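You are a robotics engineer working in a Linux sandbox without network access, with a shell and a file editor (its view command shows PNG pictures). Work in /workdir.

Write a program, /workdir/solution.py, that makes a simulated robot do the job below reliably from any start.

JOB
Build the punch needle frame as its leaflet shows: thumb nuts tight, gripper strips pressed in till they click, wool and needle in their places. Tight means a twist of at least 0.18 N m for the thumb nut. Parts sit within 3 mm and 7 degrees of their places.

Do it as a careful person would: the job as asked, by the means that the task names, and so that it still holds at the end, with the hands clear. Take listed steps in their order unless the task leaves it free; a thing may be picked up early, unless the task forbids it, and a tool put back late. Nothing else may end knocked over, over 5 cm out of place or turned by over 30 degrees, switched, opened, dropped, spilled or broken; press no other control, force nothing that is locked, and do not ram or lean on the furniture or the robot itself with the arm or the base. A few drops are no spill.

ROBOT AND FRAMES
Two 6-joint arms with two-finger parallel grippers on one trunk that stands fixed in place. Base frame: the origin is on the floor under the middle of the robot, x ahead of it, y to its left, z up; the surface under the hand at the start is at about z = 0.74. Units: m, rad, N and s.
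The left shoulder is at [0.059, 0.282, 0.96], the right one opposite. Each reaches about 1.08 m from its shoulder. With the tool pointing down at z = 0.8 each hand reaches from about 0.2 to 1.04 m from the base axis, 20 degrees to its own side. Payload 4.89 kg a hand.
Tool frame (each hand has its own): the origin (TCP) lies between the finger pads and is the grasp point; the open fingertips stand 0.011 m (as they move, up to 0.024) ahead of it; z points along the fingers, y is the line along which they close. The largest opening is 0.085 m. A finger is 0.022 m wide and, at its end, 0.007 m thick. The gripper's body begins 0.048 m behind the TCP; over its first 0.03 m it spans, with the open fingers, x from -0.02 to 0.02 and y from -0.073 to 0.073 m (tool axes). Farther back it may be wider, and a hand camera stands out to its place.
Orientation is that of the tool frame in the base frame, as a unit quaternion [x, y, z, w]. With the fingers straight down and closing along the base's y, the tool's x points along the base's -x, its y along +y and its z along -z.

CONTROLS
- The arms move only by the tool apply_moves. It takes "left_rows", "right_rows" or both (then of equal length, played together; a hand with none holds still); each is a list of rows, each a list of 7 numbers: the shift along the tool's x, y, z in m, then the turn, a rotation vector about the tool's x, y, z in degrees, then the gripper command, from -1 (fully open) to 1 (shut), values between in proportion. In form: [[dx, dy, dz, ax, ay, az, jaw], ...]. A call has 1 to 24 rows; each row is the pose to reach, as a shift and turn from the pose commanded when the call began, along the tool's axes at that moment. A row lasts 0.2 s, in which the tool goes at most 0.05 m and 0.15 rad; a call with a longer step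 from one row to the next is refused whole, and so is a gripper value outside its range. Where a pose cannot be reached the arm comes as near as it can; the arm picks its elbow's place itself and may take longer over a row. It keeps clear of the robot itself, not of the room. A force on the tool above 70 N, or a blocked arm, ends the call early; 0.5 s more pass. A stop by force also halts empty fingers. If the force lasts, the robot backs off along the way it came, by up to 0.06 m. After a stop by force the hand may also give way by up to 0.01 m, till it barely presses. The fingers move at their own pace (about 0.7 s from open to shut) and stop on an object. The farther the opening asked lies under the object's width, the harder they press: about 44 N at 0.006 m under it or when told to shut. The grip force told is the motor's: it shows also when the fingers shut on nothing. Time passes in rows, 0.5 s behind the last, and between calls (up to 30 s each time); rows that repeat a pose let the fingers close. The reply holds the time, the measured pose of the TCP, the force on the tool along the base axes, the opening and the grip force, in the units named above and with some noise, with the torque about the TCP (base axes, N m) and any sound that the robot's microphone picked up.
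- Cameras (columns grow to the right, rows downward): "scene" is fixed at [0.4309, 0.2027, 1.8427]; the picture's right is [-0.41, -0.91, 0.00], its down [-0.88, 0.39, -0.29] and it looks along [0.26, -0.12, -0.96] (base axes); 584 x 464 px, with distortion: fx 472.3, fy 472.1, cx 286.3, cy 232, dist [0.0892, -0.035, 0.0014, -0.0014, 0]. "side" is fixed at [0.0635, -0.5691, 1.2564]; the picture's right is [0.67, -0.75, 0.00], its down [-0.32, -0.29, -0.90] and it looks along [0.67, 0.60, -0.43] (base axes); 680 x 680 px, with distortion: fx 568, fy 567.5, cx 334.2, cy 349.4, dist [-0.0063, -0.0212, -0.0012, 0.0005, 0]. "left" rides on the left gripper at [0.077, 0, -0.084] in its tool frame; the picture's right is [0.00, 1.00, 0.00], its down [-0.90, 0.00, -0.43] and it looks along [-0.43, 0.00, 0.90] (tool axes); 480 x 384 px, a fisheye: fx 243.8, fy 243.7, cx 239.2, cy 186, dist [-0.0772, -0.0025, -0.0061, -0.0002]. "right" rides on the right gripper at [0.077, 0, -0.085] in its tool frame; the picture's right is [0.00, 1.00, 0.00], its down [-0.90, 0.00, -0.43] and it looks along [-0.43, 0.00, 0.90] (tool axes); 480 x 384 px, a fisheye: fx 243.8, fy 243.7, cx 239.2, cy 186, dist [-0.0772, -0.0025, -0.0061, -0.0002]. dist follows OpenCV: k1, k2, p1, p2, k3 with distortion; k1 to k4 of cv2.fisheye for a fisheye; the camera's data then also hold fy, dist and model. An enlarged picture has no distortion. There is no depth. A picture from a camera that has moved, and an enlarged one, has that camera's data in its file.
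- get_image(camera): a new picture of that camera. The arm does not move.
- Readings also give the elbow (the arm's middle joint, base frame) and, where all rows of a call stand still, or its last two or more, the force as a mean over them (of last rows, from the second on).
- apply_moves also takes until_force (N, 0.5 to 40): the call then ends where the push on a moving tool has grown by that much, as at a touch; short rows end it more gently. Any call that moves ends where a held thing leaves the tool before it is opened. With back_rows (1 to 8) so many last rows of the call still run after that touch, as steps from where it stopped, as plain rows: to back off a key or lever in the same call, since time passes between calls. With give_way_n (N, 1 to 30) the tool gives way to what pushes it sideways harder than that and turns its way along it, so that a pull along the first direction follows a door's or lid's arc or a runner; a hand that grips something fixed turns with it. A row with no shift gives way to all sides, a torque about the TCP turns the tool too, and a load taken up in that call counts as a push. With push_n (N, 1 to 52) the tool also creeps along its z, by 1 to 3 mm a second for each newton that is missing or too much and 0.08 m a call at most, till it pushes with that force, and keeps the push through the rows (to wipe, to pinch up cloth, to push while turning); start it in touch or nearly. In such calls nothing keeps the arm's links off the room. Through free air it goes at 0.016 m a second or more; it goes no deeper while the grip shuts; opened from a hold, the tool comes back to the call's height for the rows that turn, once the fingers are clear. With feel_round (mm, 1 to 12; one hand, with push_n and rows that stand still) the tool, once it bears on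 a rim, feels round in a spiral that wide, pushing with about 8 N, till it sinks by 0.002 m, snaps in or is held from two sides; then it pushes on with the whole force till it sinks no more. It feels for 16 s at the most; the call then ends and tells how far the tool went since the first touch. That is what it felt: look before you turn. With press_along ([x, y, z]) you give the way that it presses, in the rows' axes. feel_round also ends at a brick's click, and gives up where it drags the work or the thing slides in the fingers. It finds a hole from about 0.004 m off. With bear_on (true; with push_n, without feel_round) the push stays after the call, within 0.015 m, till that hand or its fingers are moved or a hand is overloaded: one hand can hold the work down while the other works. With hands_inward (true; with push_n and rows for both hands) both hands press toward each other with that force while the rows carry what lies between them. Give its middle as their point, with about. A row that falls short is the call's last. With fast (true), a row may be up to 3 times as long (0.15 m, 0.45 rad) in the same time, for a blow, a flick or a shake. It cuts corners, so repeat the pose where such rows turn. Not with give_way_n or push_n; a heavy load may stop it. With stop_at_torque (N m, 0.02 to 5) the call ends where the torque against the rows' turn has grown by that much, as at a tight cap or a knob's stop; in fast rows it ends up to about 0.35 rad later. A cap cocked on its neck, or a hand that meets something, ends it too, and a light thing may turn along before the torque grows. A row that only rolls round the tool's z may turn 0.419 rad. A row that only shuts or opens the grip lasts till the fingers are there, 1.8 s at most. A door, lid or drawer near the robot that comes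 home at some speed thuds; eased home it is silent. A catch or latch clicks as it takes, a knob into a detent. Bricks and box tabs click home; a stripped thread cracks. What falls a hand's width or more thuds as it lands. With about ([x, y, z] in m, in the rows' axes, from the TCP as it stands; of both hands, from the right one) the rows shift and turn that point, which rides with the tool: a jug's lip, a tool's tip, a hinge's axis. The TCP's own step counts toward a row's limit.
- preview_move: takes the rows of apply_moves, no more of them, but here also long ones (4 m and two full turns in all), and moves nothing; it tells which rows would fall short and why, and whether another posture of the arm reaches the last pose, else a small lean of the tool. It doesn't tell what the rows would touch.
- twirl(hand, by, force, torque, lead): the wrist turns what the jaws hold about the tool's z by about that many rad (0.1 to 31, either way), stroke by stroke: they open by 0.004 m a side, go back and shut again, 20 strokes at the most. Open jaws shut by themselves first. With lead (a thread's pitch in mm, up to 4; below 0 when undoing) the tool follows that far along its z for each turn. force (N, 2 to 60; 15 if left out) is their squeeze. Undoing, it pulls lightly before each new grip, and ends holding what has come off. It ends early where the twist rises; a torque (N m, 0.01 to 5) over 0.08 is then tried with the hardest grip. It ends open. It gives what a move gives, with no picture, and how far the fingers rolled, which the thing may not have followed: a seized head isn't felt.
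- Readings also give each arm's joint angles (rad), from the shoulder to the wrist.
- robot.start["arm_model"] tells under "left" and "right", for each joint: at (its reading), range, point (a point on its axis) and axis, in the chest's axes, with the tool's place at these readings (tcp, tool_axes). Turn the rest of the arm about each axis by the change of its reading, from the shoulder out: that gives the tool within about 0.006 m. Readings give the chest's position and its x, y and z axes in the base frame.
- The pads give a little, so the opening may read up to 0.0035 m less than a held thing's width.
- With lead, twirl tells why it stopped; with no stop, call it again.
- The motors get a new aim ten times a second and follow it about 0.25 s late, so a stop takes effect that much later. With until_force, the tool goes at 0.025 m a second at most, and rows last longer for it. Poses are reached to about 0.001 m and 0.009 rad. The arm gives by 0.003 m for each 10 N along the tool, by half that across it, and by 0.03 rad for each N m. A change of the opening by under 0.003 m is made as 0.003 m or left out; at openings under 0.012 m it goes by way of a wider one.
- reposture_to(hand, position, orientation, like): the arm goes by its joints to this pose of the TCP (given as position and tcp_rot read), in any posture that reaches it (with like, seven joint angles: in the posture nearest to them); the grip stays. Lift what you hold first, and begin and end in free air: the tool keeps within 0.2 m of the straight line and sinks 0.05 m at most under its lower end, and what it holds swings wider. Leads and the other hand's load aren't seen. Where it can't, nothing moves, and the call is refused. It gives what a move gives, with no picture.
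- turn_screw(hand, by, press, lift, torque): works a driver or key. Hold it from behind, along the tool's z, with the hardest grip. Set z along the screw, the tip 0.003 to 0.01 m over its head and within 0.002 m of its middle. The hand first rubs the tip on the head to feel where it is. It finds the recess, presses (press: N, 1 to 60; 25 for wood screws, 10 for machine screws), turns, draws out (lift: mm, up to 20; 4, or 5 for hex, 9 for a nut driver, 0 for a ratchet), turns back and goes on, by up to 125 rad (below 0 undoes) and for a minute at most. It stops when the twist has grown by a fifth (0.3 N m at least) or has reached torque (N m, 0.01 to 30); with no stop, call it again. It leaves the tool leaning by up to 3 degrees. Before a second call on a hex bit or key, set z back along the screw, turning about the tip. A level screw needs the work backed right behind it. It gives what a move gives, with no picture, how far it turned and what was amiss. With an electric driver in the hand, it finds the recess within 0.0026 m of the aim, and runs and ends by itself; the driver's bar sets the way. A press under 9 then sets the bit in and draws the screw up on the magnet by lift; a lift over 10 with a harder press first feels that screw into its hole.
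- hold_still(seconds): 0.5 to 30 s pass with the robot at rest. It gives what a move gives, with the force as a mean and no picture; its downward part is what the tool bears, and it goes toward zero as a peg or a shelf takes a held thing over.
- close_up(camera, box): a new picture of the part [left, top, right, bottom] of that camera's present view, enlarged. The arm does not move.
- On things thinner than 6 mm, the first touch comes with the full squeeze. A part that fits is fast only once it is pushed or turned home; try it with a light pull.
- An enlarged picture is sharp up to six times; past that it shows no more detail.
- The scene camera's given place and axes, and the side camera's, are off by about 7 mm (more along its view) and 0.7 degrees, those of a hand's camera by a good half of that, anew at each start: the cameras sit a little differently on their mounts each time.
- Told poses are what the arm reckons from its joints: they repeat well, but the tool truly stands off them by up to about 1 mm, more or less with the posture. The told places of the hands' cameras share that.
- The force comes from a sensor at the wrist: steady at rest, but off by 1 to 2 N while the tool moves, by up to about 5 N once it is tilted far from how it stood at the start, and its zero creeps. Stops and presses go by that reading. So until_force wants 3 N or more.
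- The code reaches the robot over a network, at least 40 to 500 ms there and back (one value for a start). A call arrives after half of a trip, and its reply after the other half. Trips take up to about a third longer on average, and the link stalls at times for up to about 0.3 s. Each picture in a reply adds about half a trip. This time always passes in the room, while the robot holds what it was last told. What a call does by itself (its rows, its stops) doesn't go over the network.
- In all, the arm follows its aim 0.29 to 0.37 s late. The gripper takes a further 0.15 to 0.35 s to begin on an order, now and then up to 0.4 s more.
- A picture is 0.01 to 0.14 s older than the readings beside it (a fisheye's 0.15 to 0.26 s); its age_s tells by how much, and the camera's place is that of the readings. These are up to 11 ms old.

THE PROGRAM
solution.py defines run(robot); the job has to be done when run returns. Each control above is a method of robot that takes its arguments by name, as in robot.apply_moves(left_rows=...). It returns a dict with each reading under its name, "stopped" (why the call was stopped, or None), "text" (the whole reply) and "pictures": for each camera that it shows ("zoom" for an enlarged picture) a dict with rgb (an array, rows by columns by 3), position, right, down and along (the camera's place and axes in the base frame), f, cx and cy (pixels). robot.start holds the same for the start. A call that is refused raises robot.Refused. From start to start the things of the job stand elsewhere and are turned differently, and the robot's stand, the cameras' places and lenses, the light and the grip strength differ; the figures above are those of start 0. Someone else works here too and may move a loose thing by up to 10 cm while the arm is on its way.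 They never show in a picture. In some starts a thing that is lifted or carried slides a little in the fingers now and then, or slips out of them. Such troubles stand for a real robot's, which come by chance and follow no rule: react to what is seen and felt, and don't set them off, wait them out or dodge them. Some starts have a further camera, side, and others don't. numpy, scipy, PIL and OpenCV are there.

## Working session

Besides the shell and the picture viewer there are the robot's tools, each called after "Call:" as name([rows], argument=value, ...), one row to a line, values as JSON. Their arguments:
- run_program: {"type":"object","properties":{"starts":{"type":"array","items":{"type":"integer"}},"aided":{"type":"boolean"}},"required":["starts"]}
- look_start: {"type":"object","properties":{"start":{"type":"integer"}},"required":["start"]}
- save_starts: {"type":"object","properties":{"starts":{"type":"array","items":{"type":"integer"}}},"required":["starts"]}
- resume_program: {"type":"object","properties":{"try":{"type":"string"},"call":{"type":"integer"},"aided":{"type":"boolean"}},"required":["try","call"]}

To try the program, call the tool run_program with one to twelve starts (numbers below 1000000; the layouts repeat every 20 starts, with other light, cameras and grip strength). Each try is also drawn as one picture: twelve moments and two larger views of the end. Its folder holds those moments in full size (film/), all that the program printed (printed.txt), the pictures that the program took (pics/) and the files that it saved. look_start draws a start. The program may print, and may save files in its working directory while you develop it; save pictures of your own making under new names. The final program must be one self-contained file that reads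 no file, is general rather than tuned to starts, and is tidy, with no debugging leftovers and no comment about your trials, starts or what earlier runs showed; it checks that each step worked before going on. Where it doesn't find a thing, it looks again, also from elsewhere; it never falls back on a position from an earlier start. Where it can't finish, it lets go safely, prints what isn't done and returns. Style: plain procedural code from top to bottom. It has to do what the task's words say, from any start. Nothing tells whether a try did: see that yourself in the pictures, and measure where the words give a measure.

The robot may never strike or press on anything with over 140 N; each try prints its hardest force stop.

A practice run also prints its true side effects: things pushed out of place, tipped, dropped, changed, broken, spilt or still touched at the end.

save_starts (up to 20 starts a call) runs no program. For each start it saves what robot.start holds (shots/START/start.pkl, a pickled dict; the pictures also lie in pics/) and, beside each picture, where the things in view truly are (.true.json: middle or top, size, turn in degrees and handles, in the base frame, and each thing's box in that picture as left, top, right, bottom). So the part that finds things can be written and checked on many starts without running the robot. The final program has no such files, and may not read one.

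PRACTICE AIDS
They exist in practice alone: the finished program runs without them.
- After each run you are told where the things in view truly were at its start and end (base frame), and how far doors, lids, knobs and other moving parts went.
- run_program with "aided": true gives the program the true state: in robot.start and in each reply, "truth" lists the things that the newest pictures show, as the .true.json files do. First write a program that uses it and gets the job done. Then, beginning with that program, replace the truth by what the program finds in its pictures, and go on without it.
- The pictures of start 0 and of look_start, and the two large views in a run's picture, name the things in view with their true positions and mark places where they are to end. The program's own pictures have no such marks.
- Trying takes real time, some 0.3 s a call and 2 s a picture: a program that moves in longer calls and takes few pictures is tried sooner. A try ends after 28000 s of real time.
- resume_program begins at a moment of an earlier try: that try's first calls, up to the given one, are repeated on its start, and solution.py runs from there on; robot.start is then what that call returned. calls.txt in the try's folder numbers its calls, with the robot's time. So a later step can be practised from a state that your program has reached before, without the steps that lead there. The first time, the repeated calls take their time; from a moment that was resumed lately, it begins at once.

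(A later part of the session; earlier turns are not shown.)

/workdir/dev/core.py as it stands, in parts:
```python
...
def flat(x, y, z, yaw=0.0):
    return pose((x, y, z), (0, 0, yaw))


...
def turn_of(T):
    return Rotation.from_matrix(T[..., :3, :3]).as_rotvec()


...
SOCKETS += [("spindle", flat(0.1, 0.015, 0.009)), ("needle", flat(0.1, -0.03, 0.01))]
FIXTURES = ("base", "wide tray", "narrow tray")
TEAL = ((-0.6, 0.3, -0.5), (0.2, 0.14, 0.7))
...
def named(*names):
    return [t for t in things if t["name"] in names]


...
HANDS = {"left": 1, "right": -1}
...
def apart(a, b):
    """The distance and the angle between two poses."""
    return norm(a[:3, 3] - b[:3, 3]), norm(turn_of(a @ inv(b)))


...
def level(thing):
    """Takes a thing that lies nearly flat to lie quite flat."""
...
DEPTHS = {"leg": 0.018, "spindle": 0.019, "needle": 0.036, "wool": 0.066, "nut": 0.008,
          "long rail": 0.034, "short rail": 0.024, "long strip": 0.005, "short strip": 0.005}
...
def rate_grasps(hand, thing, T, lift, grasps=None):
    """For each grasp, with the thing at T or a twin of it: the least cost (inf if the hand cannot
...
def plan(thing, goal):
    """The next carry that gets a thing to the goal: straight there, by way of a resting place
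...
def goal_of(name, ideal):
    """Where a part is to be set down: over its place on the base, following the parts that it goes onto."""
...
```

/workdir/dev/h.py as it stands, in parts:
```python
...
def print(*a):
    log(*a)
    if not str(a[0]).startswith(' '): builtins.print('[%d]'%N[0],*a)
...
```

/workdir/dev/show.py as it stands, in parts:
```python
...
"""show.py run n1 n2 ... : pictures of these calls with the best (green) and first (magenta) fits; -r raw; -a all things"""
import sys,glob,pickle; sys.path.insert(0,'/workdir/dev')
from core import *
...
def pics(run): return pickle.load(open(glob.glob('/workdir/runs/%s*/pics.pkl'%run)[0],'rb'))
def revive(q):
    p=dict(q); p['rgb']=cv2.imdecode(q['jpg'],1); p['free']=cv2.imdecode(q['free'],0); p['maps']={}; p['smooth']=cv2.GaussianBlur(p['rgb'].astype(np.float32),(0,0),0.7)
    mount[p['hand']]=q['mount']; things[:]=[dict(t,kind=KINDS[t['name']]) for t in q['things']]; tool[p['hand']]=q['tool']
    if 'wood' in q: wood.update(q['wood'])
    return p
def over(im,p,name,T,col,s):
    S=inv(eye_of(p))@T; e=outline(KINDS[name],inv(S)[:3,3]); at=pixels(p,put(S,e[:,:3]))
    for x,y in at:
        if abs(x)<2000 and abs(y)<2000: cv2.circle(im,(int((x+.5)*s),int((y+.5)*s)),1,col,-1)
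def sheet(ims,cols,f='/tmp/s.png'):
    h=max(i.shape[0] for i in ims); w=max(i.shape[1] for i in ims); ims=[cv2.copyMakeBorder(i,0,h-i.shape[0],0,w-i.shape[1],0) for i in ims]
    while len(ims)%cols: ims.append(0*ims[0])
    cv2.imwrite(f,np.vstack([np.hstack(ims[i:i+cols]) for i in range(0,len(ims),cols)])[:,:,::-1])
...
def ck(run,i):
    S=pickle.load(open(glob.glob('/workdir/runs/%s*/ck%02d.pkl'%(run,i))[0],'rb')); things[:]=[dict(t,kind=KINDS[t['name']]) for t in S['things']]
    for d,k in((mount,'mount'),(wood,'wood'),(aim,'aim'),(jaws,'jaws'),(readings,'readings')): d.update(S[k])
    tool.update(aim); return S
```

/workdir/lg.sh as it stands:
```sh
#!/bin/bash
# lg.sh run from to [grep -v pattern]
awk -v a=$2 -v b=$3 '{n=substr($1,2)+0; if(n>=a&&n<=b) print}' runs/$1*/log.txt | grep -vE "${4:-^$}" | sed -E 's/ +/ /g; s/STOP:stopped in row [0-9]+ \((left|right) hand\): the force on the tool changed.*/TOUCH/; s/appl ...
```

View /tmp/s.png

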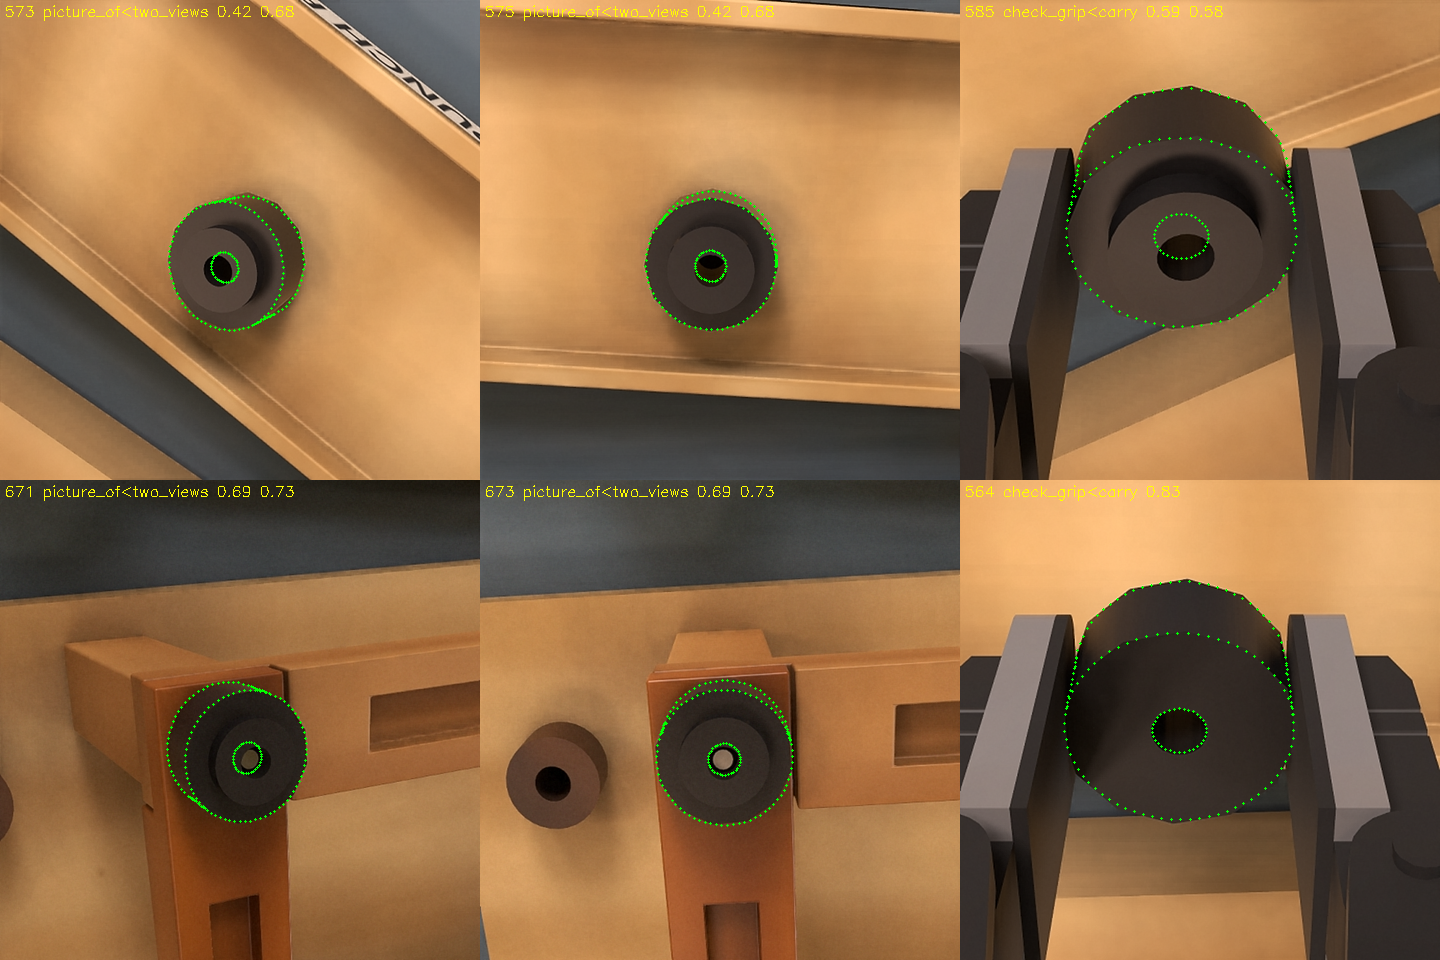

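```bash
cd /workdir && grep -h -B0 "left the tool" runs/021*/log.txt | cut -c1-135 | sed -E 's/ +/ /g; s/F \[.*STOP://'; python3 - <<'E'
import sys; sys.path.insert(0,'/workdir/dev')
from show import *
ims=[]
for run,ns in (('66',(81,677,933)),('72',(256,258,333)),('73',(383,)),('74',(269,)),('76',(692,))):
  P=pics('021_start'+run)
  for n in ns:
    q=max([q for q in P if q['n']<=n],key=lambda q:q['n']); p=revive(q); im=p['rgb'].copy()
    for name in {f[0] for f in q['fits']}-{'base'}:
        F=[f for f in q['fits'] if f[0]==name]; over(im,p,name,max(F,key=lambda f:f[2])[1],(0,255,0),1)
    cv2.putText(im,'%s %d %s'%(run,q['n'],' '.join('%.2f'%f[2] for f in q['fits'][:3])),(4,16),0,0.6,(255,255,0),2); ims.append(cv2.resize(im,None,fx=.85,fy=.85))
sheet(ims,3)
E
```

```text
[565] . apply_moves left {} p [674.4 32.5 896.9] stopped in row 6 (left 
--
[282] . apply_moves left {} p [763. 403.2 924.8] stopped in row 5 (left 
--
[740] . apply_moves left {} p [878.3 137.6 893.9] stopped in row 2 (left h
--
[79] . apply_moves left {} p [847.8 357. 957.3] stopped in row 22 (left 
--
[249] . apply_moves left {} p [717.8 384.9 916. ] stopped in row 11 (left
--
[208] . apply_moves left {'until_force': 8} p [716. 588. 825.4] stoppe
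--
[306] . apply_moves left {} p [726.5 503.7 925.7] stopped in row 5 (left h
--
[72] . apply_moves right {'until_force': 8} p [ 887.2 -246.3 893.6] st
--
[786] . apply_moves right {'until_force': 8} p [639.5 -83.2 824.5] stop
```

View /tmp/s.png

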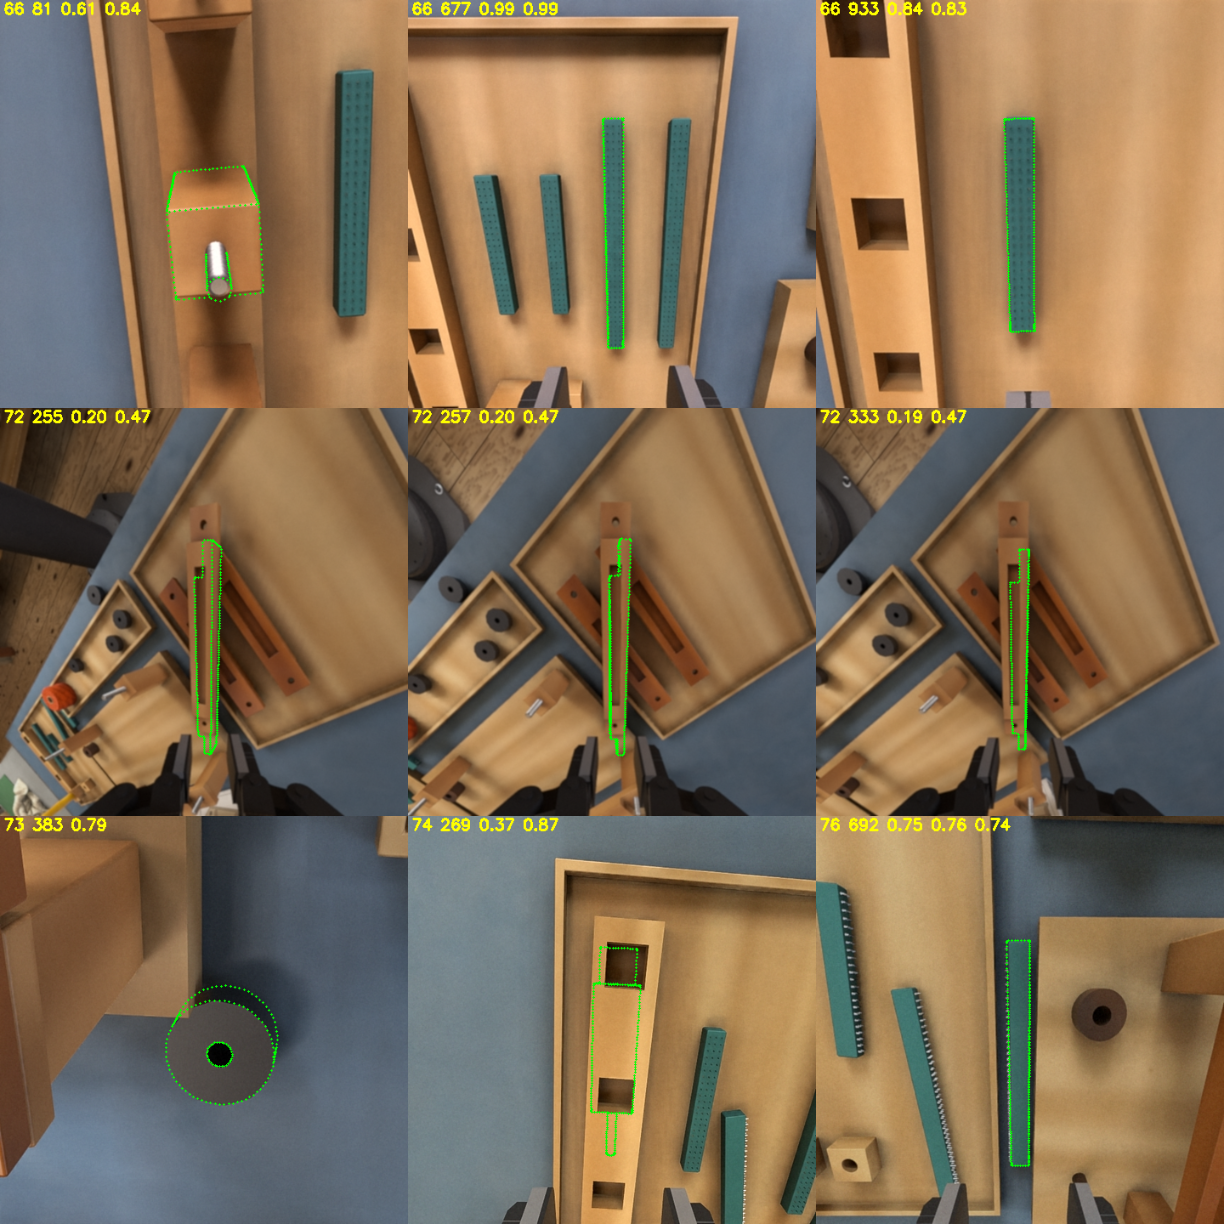

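```bash
cd /workdir && cat > /tmp/q.py <<'E'
import sys; sys.path.insert(0,'/workdir/dev')
from show import *
ims=[]
for run,ns in (('66',(26,)),('68',(631,633)),('70',(697,699,722))):
  P=pics('021_start'+run)
  for n in ns:
    q=min(P,key=lambda q:abs(q['n']-n)); p=revive(q); im=p['rgb'].copy()
    if run=='66':
        ck('021_start66',0)
        for t in things: over(im,p,t['name'],t['pose'],(0,255,255),1)
        print([(t['name'],np.round(t['pose'][:3,3],3),round(t.get('score',0),2)) for t in things if t['name'] in('wide tray','rack','narrow tray')])
    for name in {f[0] for f in q['fits']}-{'base'}:
        F=[f for f in q['fits'] if f[0]==name]; over(im,p,name,max(F,key=lambda f:f[2])[1],(0,255,0),1)
    cv2.putText(im,'%s %d %s'%(run,q['n'],' '.join('%.2f'%f[2] for f in q['fits'][:3])),(4,16),0,0.6,(255,255,0),2); ims.append(im)
sheet(ims,3)
E
python3 /tmp/q.py;  W=150 ./lg.sh 021_start68 600 646 'trim' ; W=150 ./lg.sh 021_start70 660 742 'trim|check_base'
```

```text
[('wide tray', array([ 0.679, -0.162,  0.741]), np.float64(0.56)), ('narrow tray', array([0.561, 0.171, 0.74 ]), np.float64(0.85)), ('wide tray', array([0.666, 0.52 , 0.74 ]), np.float64(0.97)), ('rack', array([ 0.679, -0.162,  0.741]), 0)]
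[600] fit examine long strip 0.65 d [4.6 5.1 2.3] [ 0 0 -16] at [ 731.3 -217.8 754.3] 
[600] fit examine long strip 0.65 d [-0. -0.1 0.3] [-21 2 0] at [ 731.2 -217.9 754.4] 
[600] fit examine long strip 0.85 d [ 0. -1.1 -0.3] [0 0 0] at [ 731.5 -225.9 746.9] [ 0.7 0. 0.5 11.1]
[600] plan long strip left cost 0.76 lean 0 open 18 grasp [-32. 0. 32.7] 1s
[605] fit take_hold long strip 0.96 d [-0. 1.6 -0.2] [0 0 6] at [ 731.5 -224.3 746.7] 
[609] . left {'until_force': 5.0} p [ 700.1 -225.5 779.7] F [-0.6, -0.2, 1.0] M [0.07, -0.04, 0.01] w 18.2 g 0 
[610] closed w 12.2 g 28 [-0.9, -0.4, 1.0]
[611] . left {'until_force': 8} p [ 700.2 -225.7 828.8] F [-0.4, 0.0, -0.7] M [0.04, 0.01, -0.03] w 12.2 g 28 
[612] fit check_grip long strip 0.80 d [0.3 0.8 0. ] [0 0 1] at [ 731.8 -223.7 796. ] 
[614] fit check_grip long strip 0.64 d [ 0.2 -0.2 0. ] [ 0 0 -1] at [872.5 49.1 878.3] 
[614] fit check_grip long strip 0.95 d [ 0.7 -0. 0.1] [ 0 -3 0] at [872.4 49.8 878.2] 
[615] fit check_base base 0.89 d [-0.1 -0.6 0.1] [0 0 1] at [790.1 10.1 764.1] 
[616] fit take_aim long rail 0.89 d [ 0.1 0. -0. ] [0 0 0] at [873.4 47.2 838.5] 
[619] . left {'until_force': 5.0} p [870.9 78.3 887.7] F [-0.4, 0.0, 1.7] M [0.07, 0.01, 0.01] w 12.2 g 28 TOUCH
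[619] lower long strip short 0.8
[626] . left {'until_force': 5.0} p [872.5 47.7 894. ] F [0.0, -0.4, 1.8] M [0.07, 0.03, -0.01] w 0.0 g 23 TOUCH
[627] . left {'push_n': 22} p [872.5 48. 892.4] F [-3.1, 1.2, 22.8] M [0.07, 0.09, 0.0] w 0.0 g 24 heard: snap
[628] . left {} p [872.6 48. 892.6] F [-2.3, 0.8, 11.2] M [0.07, 0.06, -0.01] w 0.0 g 23 
[633] fit check_base base 0.85 d [-0.3 0.3 -0.4] [0 0 0] at [789.8 10.4 763.7] 
[633] fit confirm long strip 0.84 d [-1.2 1.8 0.3] [0 0 7] at [871.9 49.3 852.4] 
[633] confirm 0.84 3.1 0.3 0.7
[633] ! the long strip does not sit in its place
[633] Setback: the long strip does not sit in its place.
[635] fit check_base base 0.85 d [ 0.4 0.2 -0. ] [0 1 1] at [790.2 10.6 763.7] 
[635] == 13 long strip
[640] fit examine long strip 0.95 d [ 1.8 -2.4 -0.2] [ 0 0 -14] at [873.6 46.9 852.2] [ 0.7 0. 0.5 11.1]
[640] fit examine long strip 0.89 d [ 0. -0. -0.1] [0 0 0] at [873.7 46.9 852.1] [16.4 0.6 0. 0.4]
[645] fit check_base base 0.84 d [-0.5 -0.2 0. ] [0 0 0] at [789.7 10.3 763.7] 
[645] fit confirm long strip 0.77 d [-1.4 2. 0.3] [0 0 9] at [871.6 49.4 852.4] 
[645] confirm 0.77 3.3 0.3 0.8
[645] ! the long strip does not sit in its place
[645] Setback: the long strip does not sit in its place.
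[660] fit confirm nut 0.79 d [ 0.4 -0. 0.3] [0 0 0] at [712.7 18.5 858.9] 
[660] confirm 0.79 0.7 0.3 0.1
[660] CHECKPOINT 13 2930s
[660] == 13 long strip
[664] fit examine long strip 0.63 d [0.3 0.7 1.5] [ 0 0 -1] at [ 701.7 -107.4 753.5] 
[664] fit examine long strip 0.65 d [ 0. -0.4 1.7] [-40 -2 0] at [ 701.8 -107.9 754.9] 
[664] fit examine long strip 0.92 d [-0. -1.2 0.5] [0 0 1] at [ 701.7 -115.6 747. ] [ 2.9 0. 0.5 18.5]
[664] plan long strip left cost 0.35 lean 0 open 24 grasp [-0. 0. 32.7] 1s
[668] fit take_hold long strip 0.95 d [ 0.9 0.4 -0.1] [ 0 0 -5] at [ 702.6 -115.2 746.9] 
[672] . left {'until_force': 5.0} p [ 702.7 -115. 779.6] F [-0.5, -0.3, 0.7] M [0.04, -0.09, 0.04] w 23.7 g 0 
[673] closed w 12.0 g 34 [-1.1, 0.0, 1.9]
[674] . left {'until_force': 8} p [ 702.5 -115.1 829.2] F [0.0, 0.0, -0.2] M [0.0, -0.03, 0.01] w 12.0 g 36 
[675] fit check_grip long strip 0.66 d [-0.4 0.3 0. ] [0 0 1] at [ 702.8 -114.9 796.5] 
[675] fit check_grip long strip 0.83 d [-0.5 0. 0.1] [ 0 -6 1] at [ 703.3 -114.9 796.3] 
[677] fit check_grip long strip 0.20 d [ 0.1 -0. 0. ] [0 0 0] at [879.6 138. 878.9] 
[677] fit check_grip long strip 0.97 d [1.7 0. 0.1] [ 0 1 -1] at [879.6 139.7 878.8] 
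[679] fit take_aim long rail 0.77 d [-0.2 0.1 -0. ] [0 0 1] at [880.7 136.1 838.3] 
[683] . left {'until_force': 5.0} p [880.6 134.8 892.2] F [-0.1, 0.2, 1.0] M [-0.06, -0.02, 0.04] w 12.0 g 35 TOUCH
[683] lower long strip short 5.8
[684] . left {'push_n': 10, 'feel_round': 3} p [881. 136.4 887.2] F [-1.3, 0.3, 1.2] M [0.02, -0.08, -0.03] w 12.0 g 35 STOP:stopped in row 5 (left ha
[685] . left {'until_force': 5.0} p [880.5 136.2 887.3] F [-1.9, -0.4, 0.6] M [0.07, -0.15, -0.1] w 12.0 g 35 TOUCH
[686] fit check_grip long strip 0.77 d [0.6 0. 0. ] [0 0 0] at [880.4 138.1 854.3] 
[686] felt round 1.7
[692] . left {'until_force': 5.0} p [881. 137.2 894.4] F [-0.6, -0.2, 1.3] M [-0.01, -0.11, 0.05] w 0.0 g 24 TOUCH
[693] . left {'push_n': 22} p [880.8 137.3 892.6] F [-6.1, 2.6, 21.9] M [-0.02, 0.01, 0.01] w 0.0 g 25 heard: snap
[694] . left {} p [880.8 137.4 892.8] F [-2.1, 0.5, 11.6] M [-0.07, -0.11, 0.03] w 0.0 g 25 
[699] fit confirm long strip 0.82 d [-1. 2.7 0.2] [0 0 8] at [879.4 139. 852.4] 
[699] confirm 0.82 3.2 0.2 0.5
[699] ! the long strip does not sit in its place
[699] Setback: the long strip does not sit in its place.
[701] == 13 long strip
[705] fit examine long strip 0.85 d [ 1.1 -0.7 0.1] [ 0 0 -6] at [880.5 138.3 852.5] [ 2.9 0. 0.5 18.5]
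[705] fit examine long strip 0.86 d [-0. -0. 0.1] [0 0 0] at [880.5 138.3 852.6] [24.6 1.4 0. 0.4]
[709] fit confirm long strip 0.58 d [-0.5 2.5 -0.5] [ 0 0 -3] at [880.1 138.6 851.6] 
[709] fit confirm long strip 0.67 d [-0. -0.6 3.9] [ 52 -95 2] at [880.7 138.3 855.6] 
[709] confirm 0.67 2.5 7.9 6.2
[709] ! the long strip does not sit in its place
[709] Setback: the long strip does not sit in its place.
[711] == 13 long strip
[715] fit examine long strip 0.78 d [0.5 0.4 0.2] [0 0 9] at [881.3 138.7 855.8] [24.6 1.4 0. 0.4]
[715] fit examine long strip 0.82 d [-0. 0.1 0.1] [0 0 0] at [881.2 138.8 855.9] [16.3 1.4 0. 0.6]
[715] plan long strip left cost 0.52 lean 6 open 24 grasp [-0. 0. 32.7] 0s
[718] fit take_hold long strip 0.96 d [ 0.4 -0.9 -0. ] [ 0 0 -8] at [881.6 137.9 855.8] 
[722] . left {'until_force': 5.0} p [878.1 136.1 888.3] F [-0.2, -0.1, 0.6] M [-0.01, -0.02, 0.03] w 24.0 g 0 
[723] closed w 12.0 g 35 [-3.4, -1.0, 1.1]
[724] . left {'until_force': 8} p [877.6 136.1 890. ] F [-3.9, 0.0, 2.5] M [-0.09, -0.19, -0.16] w 9.9 g 34 TOUCH
[726] ! the long strip is stuck
[726] Setback: the long strip is stuck.
[728] == 13 long strip
[732] fit examine long strip 0.83 d [ 0.4 1.3 -0.2] [0 0 6] at [881. 138.8 857.3] [16.3 1.4 0. 0.6]
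[732] fit examine long strip 0.83 d [ 0. -0. -0.1] [0 0 0] at [881. 138.8 857.2] [22.7 0.8 0. 1.6]
[732] plan long strip left cost 0.50 lean 6 open 24 grasp [-0. 0. 32.7] 1s
[735] fit take_hold long strip 0.74 d [ 0.8 -0.3 -0. ] [ 0 0 -7] at [881.8 138.5 857.1] 
[739] . left {'until_force': 5.0} p [878.9 137.8 889.8] F [-0.4, 0.2, 0.8] M [-0.04, -0.07, 0.04] w 23.7 g 0 
[740] . left {} p [878.3 137.6 893.9] F [0.8, 0.2, 2.5] M [-0.01, -0.08, 0.03] w 4.8 g 0 STOP:stopped in row 2 (left hand): the held thing left the to
[741] ! the fingers missed the long strip
[741] closed w 24.0 g 0 [-0.2, 0.1, 1.1]
[741] Setback: the fingers missed the long strip.
```

View /tmp/s.png

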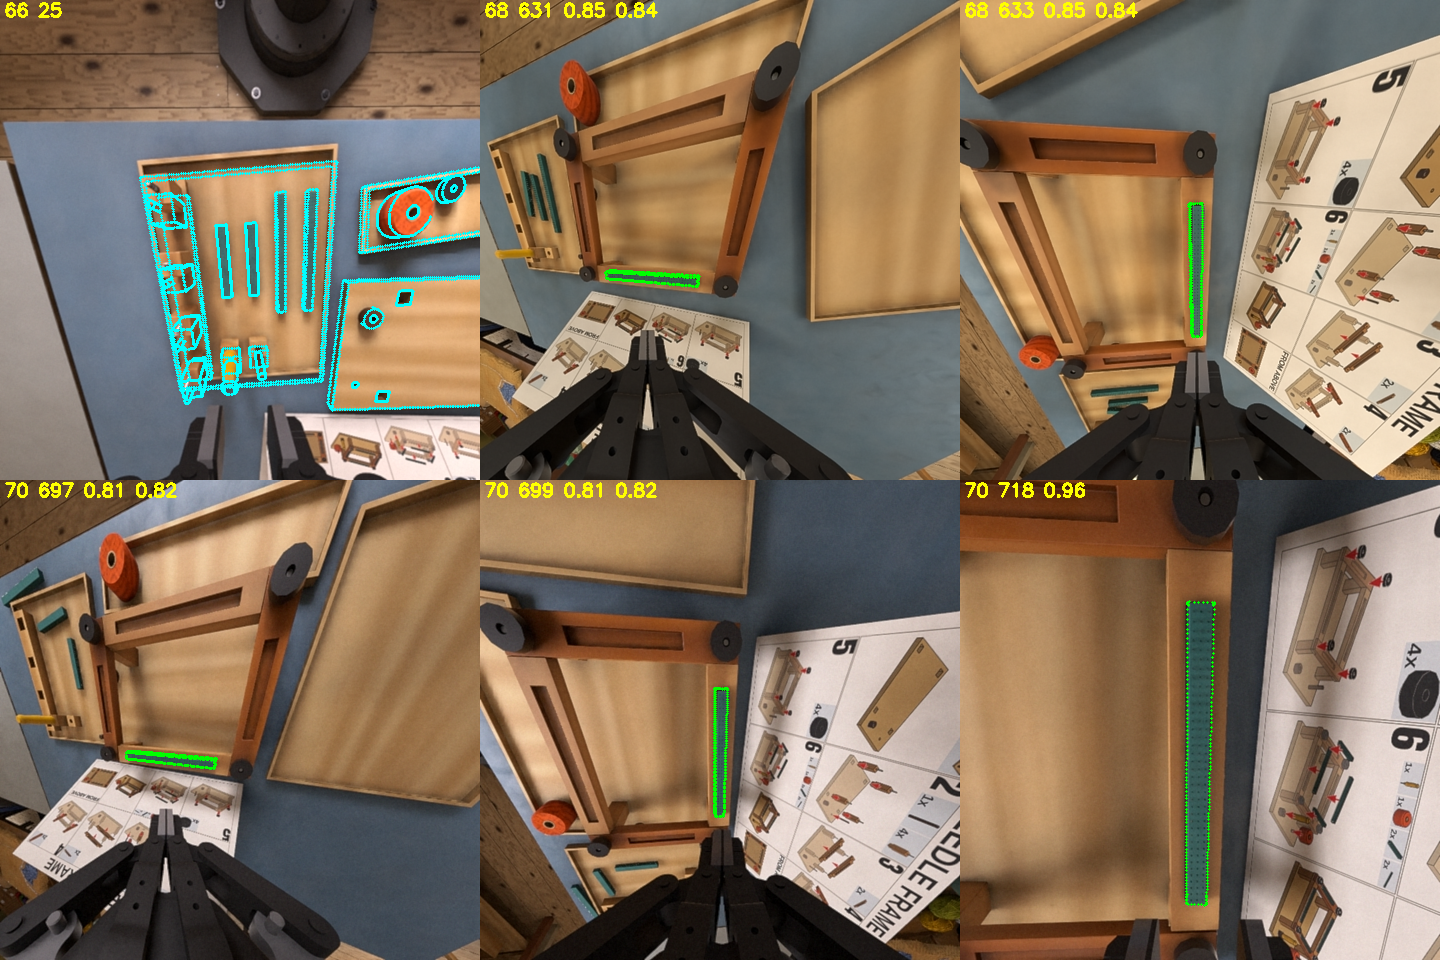

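```bash
cd /workdir && for f in runs/021*/log.txt; do awk -v r=${f:14:2} '/==/{nm=$4" "$5} /\] +confirm /{ if($4>2||$5>1.5||$6>2||$3<0.65) print r,$1,nm,$3,$4,$5,$6}' $f; done | paste - - ; grep -h "70 N\|above 70\|force on the tool rose" runs/021_start70/log.txt | cut -c1-200; W=160 ./lg.sh 021_start76 250 290 'trim|check_base'; cat > /tmp/q.py <<'E'
import sys; sys.path.insert(0,'/workdir/dev')
from show import *
np.set_printoptions(precision=0,suppress=True)
P=pics('021_start66'); q=max([q for q in P if q['n']<=933],key=lambda q:q['n']); revive(q)
for t in things:
    if t['seat'] is None: print(t['name'],t['pose'][:3,3]*1e3,np.degrees(turn_of(t['pose'])))
print(q['fits'][-1][1][:3,3]*1e3,np.degrees(turn_of(q['fits'][-1][1])))
E
python3 /tmp/q.py; W=160 ./lg.sh 021_start66 925 934; W=160 ./lg.sh 021_start66 77 82
```

```text
65 [284] short rail 0.88 1.0 2.4 1.1	66 [592] nut  0.85 2.1 0.1 0.1
66 [929] long strip 0.55 1.6 0.6 0.0	68 [84] leg  0.64 0.5 0.8 0.2
68 [633] long strip 0.84 3.1 0.3 0.7	68 [645] long strip 0.77 3.3 0.3 0.8
68 [657] long strip 0.84 3.2 0.3 0.6	68 [855] long strip 0.75 3.4 0.4 0.8
68 [867] long strip 0.85 3.0 0.3 0.7	68 [879] long strip 0.78 3.2 4.9 1.0
70 [332] short rail 0.83 1.0 9.0 1.7	70 [699] long strip 0.82 3.2 0.2 0.5
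70 [709] long strip 0.67 2.5 7.9 6.2	72 [112] leg  0.58 0.5 0.1 0.1
72 [140] leg  0.64 1.0 0.3 0.2	72 [168] leg  0.65 1.2 1.9 1.3
72 [196] leg  0.63 0.1 1.5 0.7	72 [224] long rail 0.71 1.7 16.5 5.4
76 [267] short rail 0.94 2.6 0.7 0.2	76 [277] short rail 0.93 2.7 0.8 0.2
76 [287] short rail 0.93 2.8 0.8 0.1	76 [342] short rail 0.93 0.8 11.4 2.9
76 [382] short rail 0.77 1.5 2.1 0.3	
[986]      . apply_moves left {} p [882.1 134.8 893.2] F [-0.5, -0.5, 4.5] M [0.05, -0.13, 0.04] w 3.9 g 0 STOP:stopped in row 1 (left hand): the force on the tool passed its limit at 70 N (the readin
[250] . left {'until_force': 8} p [599.1 478.2 825.8] F [0.2, 0.1, -0.8] M [-0.03, 0.04, 0.01] w 30.1 g 25 
[251] fit check_grip short rail 0.87 d [ 0.7 0.7 -0. ] [0 0 1] at [598.4 479. 795.4] 
[253] fit check_grip short rail 0.98 d [ 0.1 0.1 -0. ] [0 0 0] at [682.8 126.9 883. ] 
[258] . left {'until_force': 5.0} p [683.6 126.1 875. ] F [0.7, 0.4, 0.1] M [-0.07, 0.14, 0.03] w 30.1 g 25 TOUCH
[258] lower short rail short 7.5
[259] . left {'push_n': 10, 'feel_round': 3} p [682.3 125.8 868.3] F [0.6, 1.3, 2.5] M [-0.1, 0.06, 0.09] w 30.1 g 25 STOP:stopped in row 5 (left hand): it sank
[260] . left {'until_force': 5.0} p [682.3 125.8 868.3] F [0.8, 0.8, 1.6] M [-0.07, 0.08, 0.1] w 30.1 g 25 TOUCH
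[261] fit check_grip short rail 0.72 d [-0.3 -0.1 0. ] [0 0 0] at [681.1 126.5 838. ] 
[261] fit check_grip short rail 0.87 d [ 0.1 -0. -0.3] [ 0 -15 0] at [681.1 126.4 838.3] 
[261] felt round 0.4
[267] fit confirm short rail 0.94 d [-1.9 -1.8 0.7] [0 0 3] at [680.8 126. 838.2] 
[267] confirm 0.94 2.6 0.7 0.2
[267] ! the short rail does not sit in its place
[267] Setback: the short rail does not sit in its place.
[269] == 7 short rail
[273] fit examine short rail 0.87 d [0.4 0.3 1. ] [ 0 0 -2] at [681.2 126.2 839.2] 
[277] fit confirm short rail 0.93 d [-1.8 -2. 0.8] [0 0 3] at [680.7 126. 838. ] 
[277] confirm 0.93 2.7 0.8 0.2
[277] ! the short rail does not sit in its place
[277] Setback: the short rail does not sit in its place.
[279] == 7 short rail
[283] fit examine short rail 0.89 d [0.7 0.4 0.7] [ 0 0 -2] at [681.4 126.4 838.7] 
[287] fit confirm short rail 0.93 d [-2. -2. 0.8] [0 0 2] at [680.7 125.9 838. ] 
[287] confirm 0.93 2.8 0.8 0.1
[287] ! the short rail does not sit in its place
[287] Setback: the short rail does not sit in its place.
[289] == 7 short rail
base [770. 161. 765.] [  0.   0. -89.]
wide tray [ 679. -162.  741.] [ 0. -0.  3.]
narrow tray [561. 171. 740.] [-0. -0. 97.]
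wide tray [666. 520. 740.] [-0.  0.  5.]
rack [ 679. -162.  741.] [ 0. -0.  3.]
short strip [ 634. -219.  745.] [-0. -0.  1.]
[ 635. -219.  745.] [-0. -0.  1.]
[929] fit check_base base 0.75 d [0.2 1.3 0.7] [0 0 0] at [769.7 161.2 765. ] 
[929] fit confirm long strip 0.55 d [-0.6 2.1 -0.6] [0 0 1] at [683.2 192.5 853.2] 
[929] fit confirm long strip 0.56 d [ 0.1 0.1 -1.2] [-4 3 0] at [683.3 192.6 852.1] 
[929] confirm 0.55 1.6 0.6 0.0
[929] CHECKPOINT 18 4107s
[929] == 18 short strip
[933] fit examine short strip 0.84 d [ 0.7 0.1 -0. ] [0 0 0] at [ 634.9 -219.2 744.9] [16.6 0.9 0. 0.4]
[933] fit examine short strip 0.83 d [ 0. -0. -0.] [0 0 0] at [ 634.9 -219.2 744.9] [15.9 0.6 0. 0.3]
[933] ! there is no way to take the short strip
[933] Setback: there is no way to take the short strip.
[934] . right {'until_force': 8} p [ 661.9 -218.8 910.1] F [0.7, -0.2, -0.6] M [0.02, 0.07, 0.01] w 0.0 g 31 
[81] fit examine leg 0.61 d [2.9 2.8 0.8] [ 1 0 29] at [ 631.7 -249.6 746.8] 
[81] fit examine leg 0.84 d [-0. 0.1 2.9] [2 1 6] at [ 631.6 -249.4 749.7] 
[81] ! there is no way to take the leg
[81] Setback: there is no way to take the leg.
```

```bash
cd /workdir && cat > /tmp/q.py <<'E'
import sys; sys.path.insert(0,'/workdir/dev')
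from show import *
np.set_printoptions(precision=0,suppress=True)
for n,name,ideal in ((933,'short strip',flat(0.083, 0, 0.0885, np.pi / 2)),(81,'leg',flat(.083,.085,-.018))):
  P=pics('021_start66'); q=max([q for q in P if q['n']<=n],key=lambda q:q['n']); revive(q); T=q['fits'][-1][1]
  t=min(named(name),key=lambda t:apart(t['pose'],T)[0]); t['pose']=T; level(t)
  for t2 in things: t2.setdefault('trouble',0)
  goal=goal_of(name,ideal)
  for h in HANDS:
    a=rate_grasps(h,t,t['pose'],.05)[0]; b=rate_grasps(h,t,goal,DEPTHS[name]+.025)[0]
    print(h,(a<9).sum(),(b<9).sum(),((a+b)<9).sum())
  print(plan(t,goal) is not None, goal[:3,3]*1e3)
  print([(t['name'],t['pose'][:3,3]*1e3) for t in things if t['name'] in('leg','base','rack')])
E
python3 /tmp/q.py; W=160 ./lg.sh 021_start66 60 104 'trim|check_base| \. '
```

```text
left 0 30 0
right 0 30 0
False [770.  78. 854.]
[('base', array([770., 161., 765.])), ('rack', array([ 679., -162.,  741.])), ('leg', array([686.,  77., 746.])), ('leg', array([683., 308., 748.])), ('leg', array([856.,  80., 746.])), ('leg', array([853., 310., 748.]))]
left 0 100 0
right 0 64 0
False [855.  80. 746.]
[('base', array([769., 161., 764.])), ('rack', array([ 679., -162.,  741.])), ('leg', array([ 576., -253.,  751.])), ('leg', array([ 648., -249.,  751.])), ('leg', array([ 720., -245.,  751.])), ('leg', array([ 632., -250.,  750.]))]
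[64] fit confirm spindle 0.86 d [-0.2 0.5 -0.5] [0 0 0] at [831.2 27.9 744.6] 
[64] confirm 0.86 0.6 0.5 0.0
[64] CHECKPOINT 1 274s
[64] == 1 leg
[69] fit examine leg 0.34 d [-10.2 -0. -0.6] [0 0 6] at [ 781.7 -240.6 750.4] 
[69] fit examine leg 0.36 d [-9.5 -1.9 -2.1] [-67 -11 -29] at [ 783. -246.6 749.1] 
[75] fit examine leg 0.16 d [ 1.3 0.2 -0.8] [0 0 2] at [ 625.2 -244.8 758.2] 
[75] fit examine leg 0.37 d [ 7.8 0.1 -4.6] [-33 43 5] at [ 631.8 -245. 757.2] 
[81] fit examine leg 0.61 d [2.9 2.8 0.8] [ 1 0 29] at [ 631.7 -249.6 746.8] 
[81] fit examine leg 0.84 d [-0. 0.1 2.9] [2 1 6] at [ 631.6 -249.4 749.7] 
[81] ! there is no way to take the leg
[81] Setback: there is no way to take the leg.
[84] == 1 leg
[89] fit examine leg 0.18 d [-0.8 0.1 -0.3] [0 0 8] at [ 719.2 -244.6 750.7] 
[89] fit examine leg 0.28 d [ 7.8 -1. -3. ] [-77 39 -4] at [ 725.3 -250.5 748.2] 
[95] fit examine leg 0.23 d [-8. -0.6 -0.7] [ 0 0 28] at [ 599.1 -247.1 758.3] 
[95] fit examine leg 0.50 d [-8.5 -0.3 -4.3] [ 12 -63 23] at [ 598.6 -246.5 750.7] 
[95] ! there is no way to take the leg
[95] Setback: there is no way to take the leg.
[98] == 1 leg
[103] fit examine leg 0.60 d [ 0.3 0.2 -0.3] [ 0 0 -4] at [ 598.9 -246. 750.4] 
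[103] fit examine leg 0.43 d [-0.9 -0.1 2.6] [ 53 -41 28] at [ 598.3 -247.6 750.2] 
[103] ! there is no way to take the leg
[103] Setback: there is no way to take the leg.
```

```bash
cd /workdir && python3 dev/show.py 021_start66 931 933 -a
```

```text
(no output)
```

View /tmp/s.png

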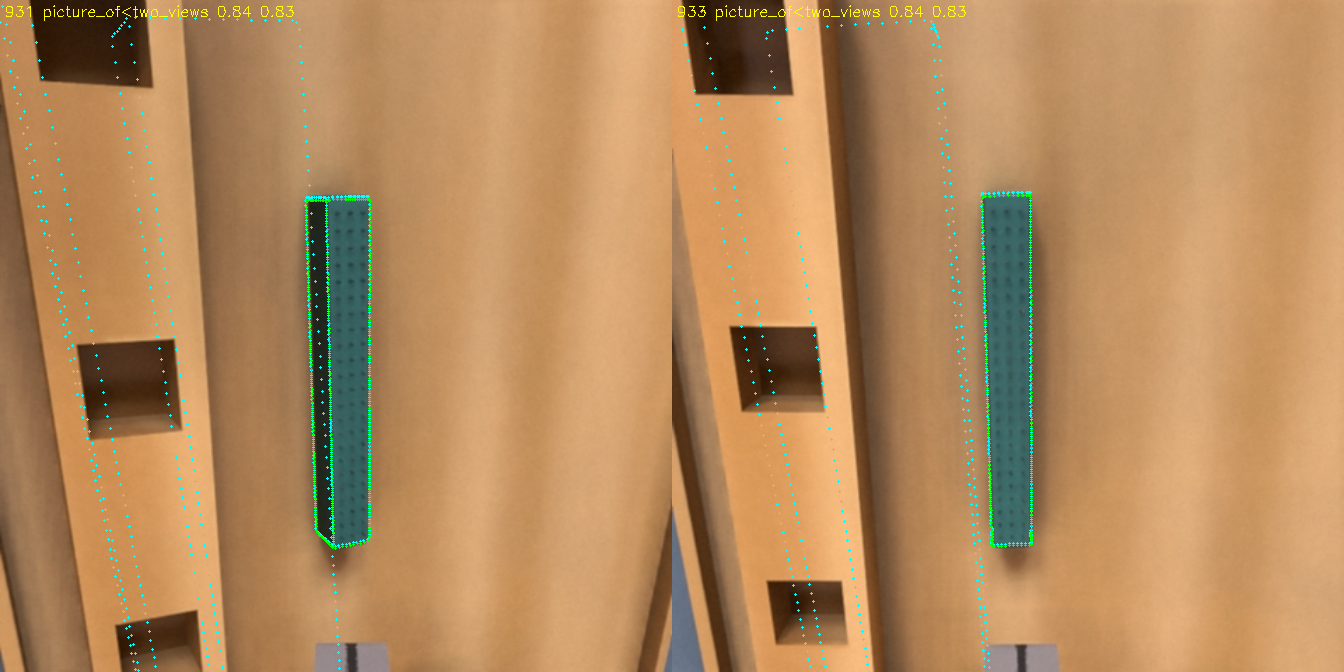

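```bash
cd /workdir && W=150 ./lg.sh 021_start66 104 260 'trim|check_base|check_grip|confirm|take_aim' | grep -E "examine|take_hold|F \[-?[0-9]{2}|, -?[0-9]{2}\.|!" | head -40; W=150 ./lg.sh 021_start66 670 690 'trim|check_base|check_grip|confirm|take_aim' | head
```

```text
[111] fit examine leg 0.36 d [ 8.5 0.7 -0.6] [ 0 0 17] at [ 656.6 -248.2 750.5] 
[111] fit examine leg 0.36 d [ 8. -1.3 -1.1] [-66 17 -12] at [ 655. -254.2 750. ] 
[117] fit examine leg 0.48 d [-2.6 0.1 0.9] [ 0 0 14] at [ 775.1 -241.2 746.9] 
[117] fit examine leg 0.77 d [-0.1 -0.1 3.7] [-1 0 -2] at [ 775. -241.3 750.6] 
[120] fit take_hold leg 0.79 d [-0.3 0. -0.2] [0 0 0] at [ 774.7 -241.2 750.3] 
[143] fit examine leg 0.79 d [-0.2 -0.1 0.3] [ 0 0 -4] at [ 631.4 -249.6 749.9] 
[148] fit take_hold leg 0.78 d [ 0.2 0.1 -0.2] [ 0 0 -14] at [ 631.6 -249.6 749.8] 
[173] fit examine leg 0.18 d [ 0.9 0.3 -0.3] [0 0 8] at [ 577.2 -252.7 750.7] 
[173] fit examine leg 0.78 d [-16.7 -1. -0.9] [ 1 -2 16] at [ 559.6 -253.9 750.1] 
[176] fit take_hold leg 0.86 d [-0.2 -0.2 -0.3] [ 1 0 -18] at [ 559.3 -254.1 749.8] 
[200] fit examine leg 0.14 d [ 1.1 3.3 -0.3] [ 0 0 -40] at [ 599.9 -240.2 750. ] 
[200] fit examine leg 0.13 d [-1.4 -6.4 1. ] [-13 20 -18] at [ 597.3 -251.3 752.6] 
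[206] fit examine leg 0.44 d [-4. 2.5 0.9] [ 1 -1 14] at [ 700.3 -279.4 741. ] 
[206] fit examine leg 0.74 d [-4.2 2.3 10. ] [ 1 1 22] at [ 700. -279.5 750.1] 
[211] fit take_hold leg 0.79 d [ 0.8 -0.5 -0.1] [ 0 0 -14] at [ 700.8 -280.1 750. ] 
[239] fit examine long rail 0.95 d [ 0.3 0.4 -0.3] [ 0 0 -1] at [663.9 549.2 745.5] 
[242] fit take_hold long rail 0.98 d [ 0. 0.1 -0. ] [0 0 0] at [663.9 549.3 745.4] 
[671] fit examine long strip 0.09 d [ 1.9 2.8 -0.2] [ 0 0 -13] at [626.5 -67.1 745.7] 
[671] fit examine long strip 0.16 d [ 2. 6.1 -4.8] [-31 -5 -62] at [626.7 -64. 741. ] 
[671] fit examine long strip 0.16 d [-0.2 0. -0. ] [0 0 0] at [626.5 -63.5 755. ] [0.6 1.1 0. 0.3]
[671] fit examine long strip 0.17 d [ 2.7 -0.2 -0.2] [-24 1 0] at [629.4 -63.5 754.8] [0.6 1.1 0. 0.3]
[677] fit examine long strip 0.99 d [ 0. 0.1 -0.2] [0 0 0] at [ 634.2 -137.3 745.6] 
[677] fit examine long strip 0.99 d [ 0. 0. -0.1] [0 0 0] at [ 634.2 -137.3 745.5] [17. 1.7 0. 0.4]
[677] ! there is no way to take the long strip
[677] Setback: there is no way to take the long strip.
[680] == 13 long strip
[685] fit examine long strip 0.09 d [2.5 1.3 0.6] [ 0 0 -55] at [ 629.4 -109.3 746.5] 
```

```bash
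cd /workdir && f(){ echo "## $1"; W=${4:-140} ./lg.sh 021_start$1 $2 $3 'trim|check_base|Setback' | sed 's/{.until_force.: [0-9.]*}/u/; s/M \[[^]]*\] //; s/{.push_n.: 10, .feel_round.: 3}/FR/'; }; f 73 350 365 260; f 72 212 224 220; f 70 316 332 220; f 76 326 342 220
```

```text
## 73
[351] . left u p [612.9 350.1 772.7] F [0.5, 0.3, -0.7] w 39.7 g 0 
[352] closed w 27.3 g 22 [0.7, 0.1, -0.4]
[353] . left u p [612.7 350. 822.3] F [0.4, 0.1, -1.3] w 27.3 g 22 
[354] fit check_grip nut 0.93 d [0.3 1. 0. ] [0 0 0] at [611.7 349.5 795.6] 
[356] fit check_grip nut 0.08 d [-0.4 0.2 -0. ] [0 0 0] at [875.1 364.4 892.6] 
[356] fit check_grip nut 0.94 d [-3.2 -0.6 -0.7] [ 0 -19 0] at [878. 363.5 893.3] 
[358] fit take_aim leg 0.34 d [-0. -0.3 -0. ] [1 0 0] at [875.9 365.1 745.9] 
[361] . left u p [873.5 364.1 891.5] F [0.6, -0.2, -0.4] w 26.9 g 20 TOUCH
[361] lower nut short 1.2
[362] . left {} p [875.8 362.2 891.8] F [0.6, 0.2, -1.0] w 35.3 g 0 heard: thud
[363] . left {'stop_at_torque': 0.14} p [875.8 367.1 891.8] F [0.1, 0.4, -0.8] w 19.9 g 0 
[365] ! the nut does not draw tight
## 72
[213] fit check_grip long rail 0.79 d [0.7 0.6 0. ] [0 0 2] at [882.5 242.7 892.4] 
[218] . left u p [883.8 239.9 869.3] F [0.7, -1.1, 0.9] w 29.9 g 32 TOUCH
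[218] lower long rail short 1.1
[224] fit confirm long rail 0.65 d [ 0.2 0.7 -0.1] [ 0 0 -2] at [883.8 241.1 838.4] 
[224] fit confirm long rail 0.71 d [ 1.5 -0.6 9.2] [-45 -82 14] at [886.1 240. 847.7] 
[224] confirm 0.71 1.7 16.5 5.4
[224] ! the long rail does not sit in its place
## 70
[316] fit check_grip short rail 0.86 d [ 0.2 -0.4 -0. ] [ 0 0 -3] at [612.1 52.3 889.7] 
[318] fit check_grip short rail 0.85 d [-0.2 -0.1 -0. ] [ 0 1 -1] at [792.9 249.7 881.5] 
[323] . right u p [781.9 249.4 887. ] F [-1.1, -0.2, 0.8] w 30.0 g 35 TOUCH
[323] lower short rail short 17.1
[324] . right FR p [781.1 251.1 874.3] F [-2.0, -0.1, 3.3] w 30.0 g 34 STOP:stopped in row 5 (right hand): it sank and bears again, or is held from two sides; the comm
[325] . right u p [781.1 251.1 874.3] F [-1.4, 0.0, 3.2] w 30.0 g 34 TOUCH
[326] fit check_grip short rail 0.76 d [-0.5 0.1 0. ] [0 1 0] at [796.1 250.5 844.5] 
[326] fit check_grip short rail 0.83 d [ 1.1 0.2 -0.5] [ 0 20 4] at [794.7 250.7 844.3] 
[326] felt round 11.1
[332] fit confirm short rail 0.74 d [0.1 2.4 0.5] [ 0 0 12] at [792.6 252.1 839. ] 
[332] fit confirm short rail 0.83 d [ 0.1 -1.5 5.5] [ -4 -29 -9] at [793.1 250.6 844.5] 
[332] confirm 0.83 1.0 9.0 1.7
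[332] ! the short rail does not sit in its place
## 76
[326] . left u p [684.4 353.1 904.5] F [0.4, 0.9, -0.5] w 30.1 g 26 
[328] fit check_grip short rail 0.87 d [ 0.1 0.1 -0. ] [0 0 0] at [683.8 355.6 881.9] 
[333] . left u p [684.7 355.7 885.5] F [-0.1, 0.7, 1.7] w 30.1 g 25 TOUCH
[333] lower short rail short 18.0
[334] . left FR p [683.3 357.4 873.9] F [0.5, 0.5, 2.0] w 30.1 g 26 STOP:stopped in row 5 (left hand): it sank and bears again, or is held from two sides; the commanded 
[335] . left u p [683.2 357.4 873.9] F [0.4, 0.4, 2.1] w 30.1 g 25 TOUCH
[336] fit check_grip short rail 0.66 d [-0.3 -0.3 -0. ] [0 0 0] at [682.2 358. 843.7] 
[336] fit check_grip short rail 0.80 d [-1.5 -0.1 -2.4] [ 0 -44 3] at [684.2 357.8 846.1] 
[336] felt round 10.5
[342] fit confirm short rail 0.75 d [-1.3 -0.1 0.4] [ 0 0 -12] at [681.4 356.7 838.5] 
[342] fit confirm short rail 0.93 d [0.8 0.7 6. ] [ -9 -49 3] at [682.7 357.4 844.5] 
[342] confirm 0.93 0.8 11.4 2.9
[342] ! the short rail does not sit in its place
```

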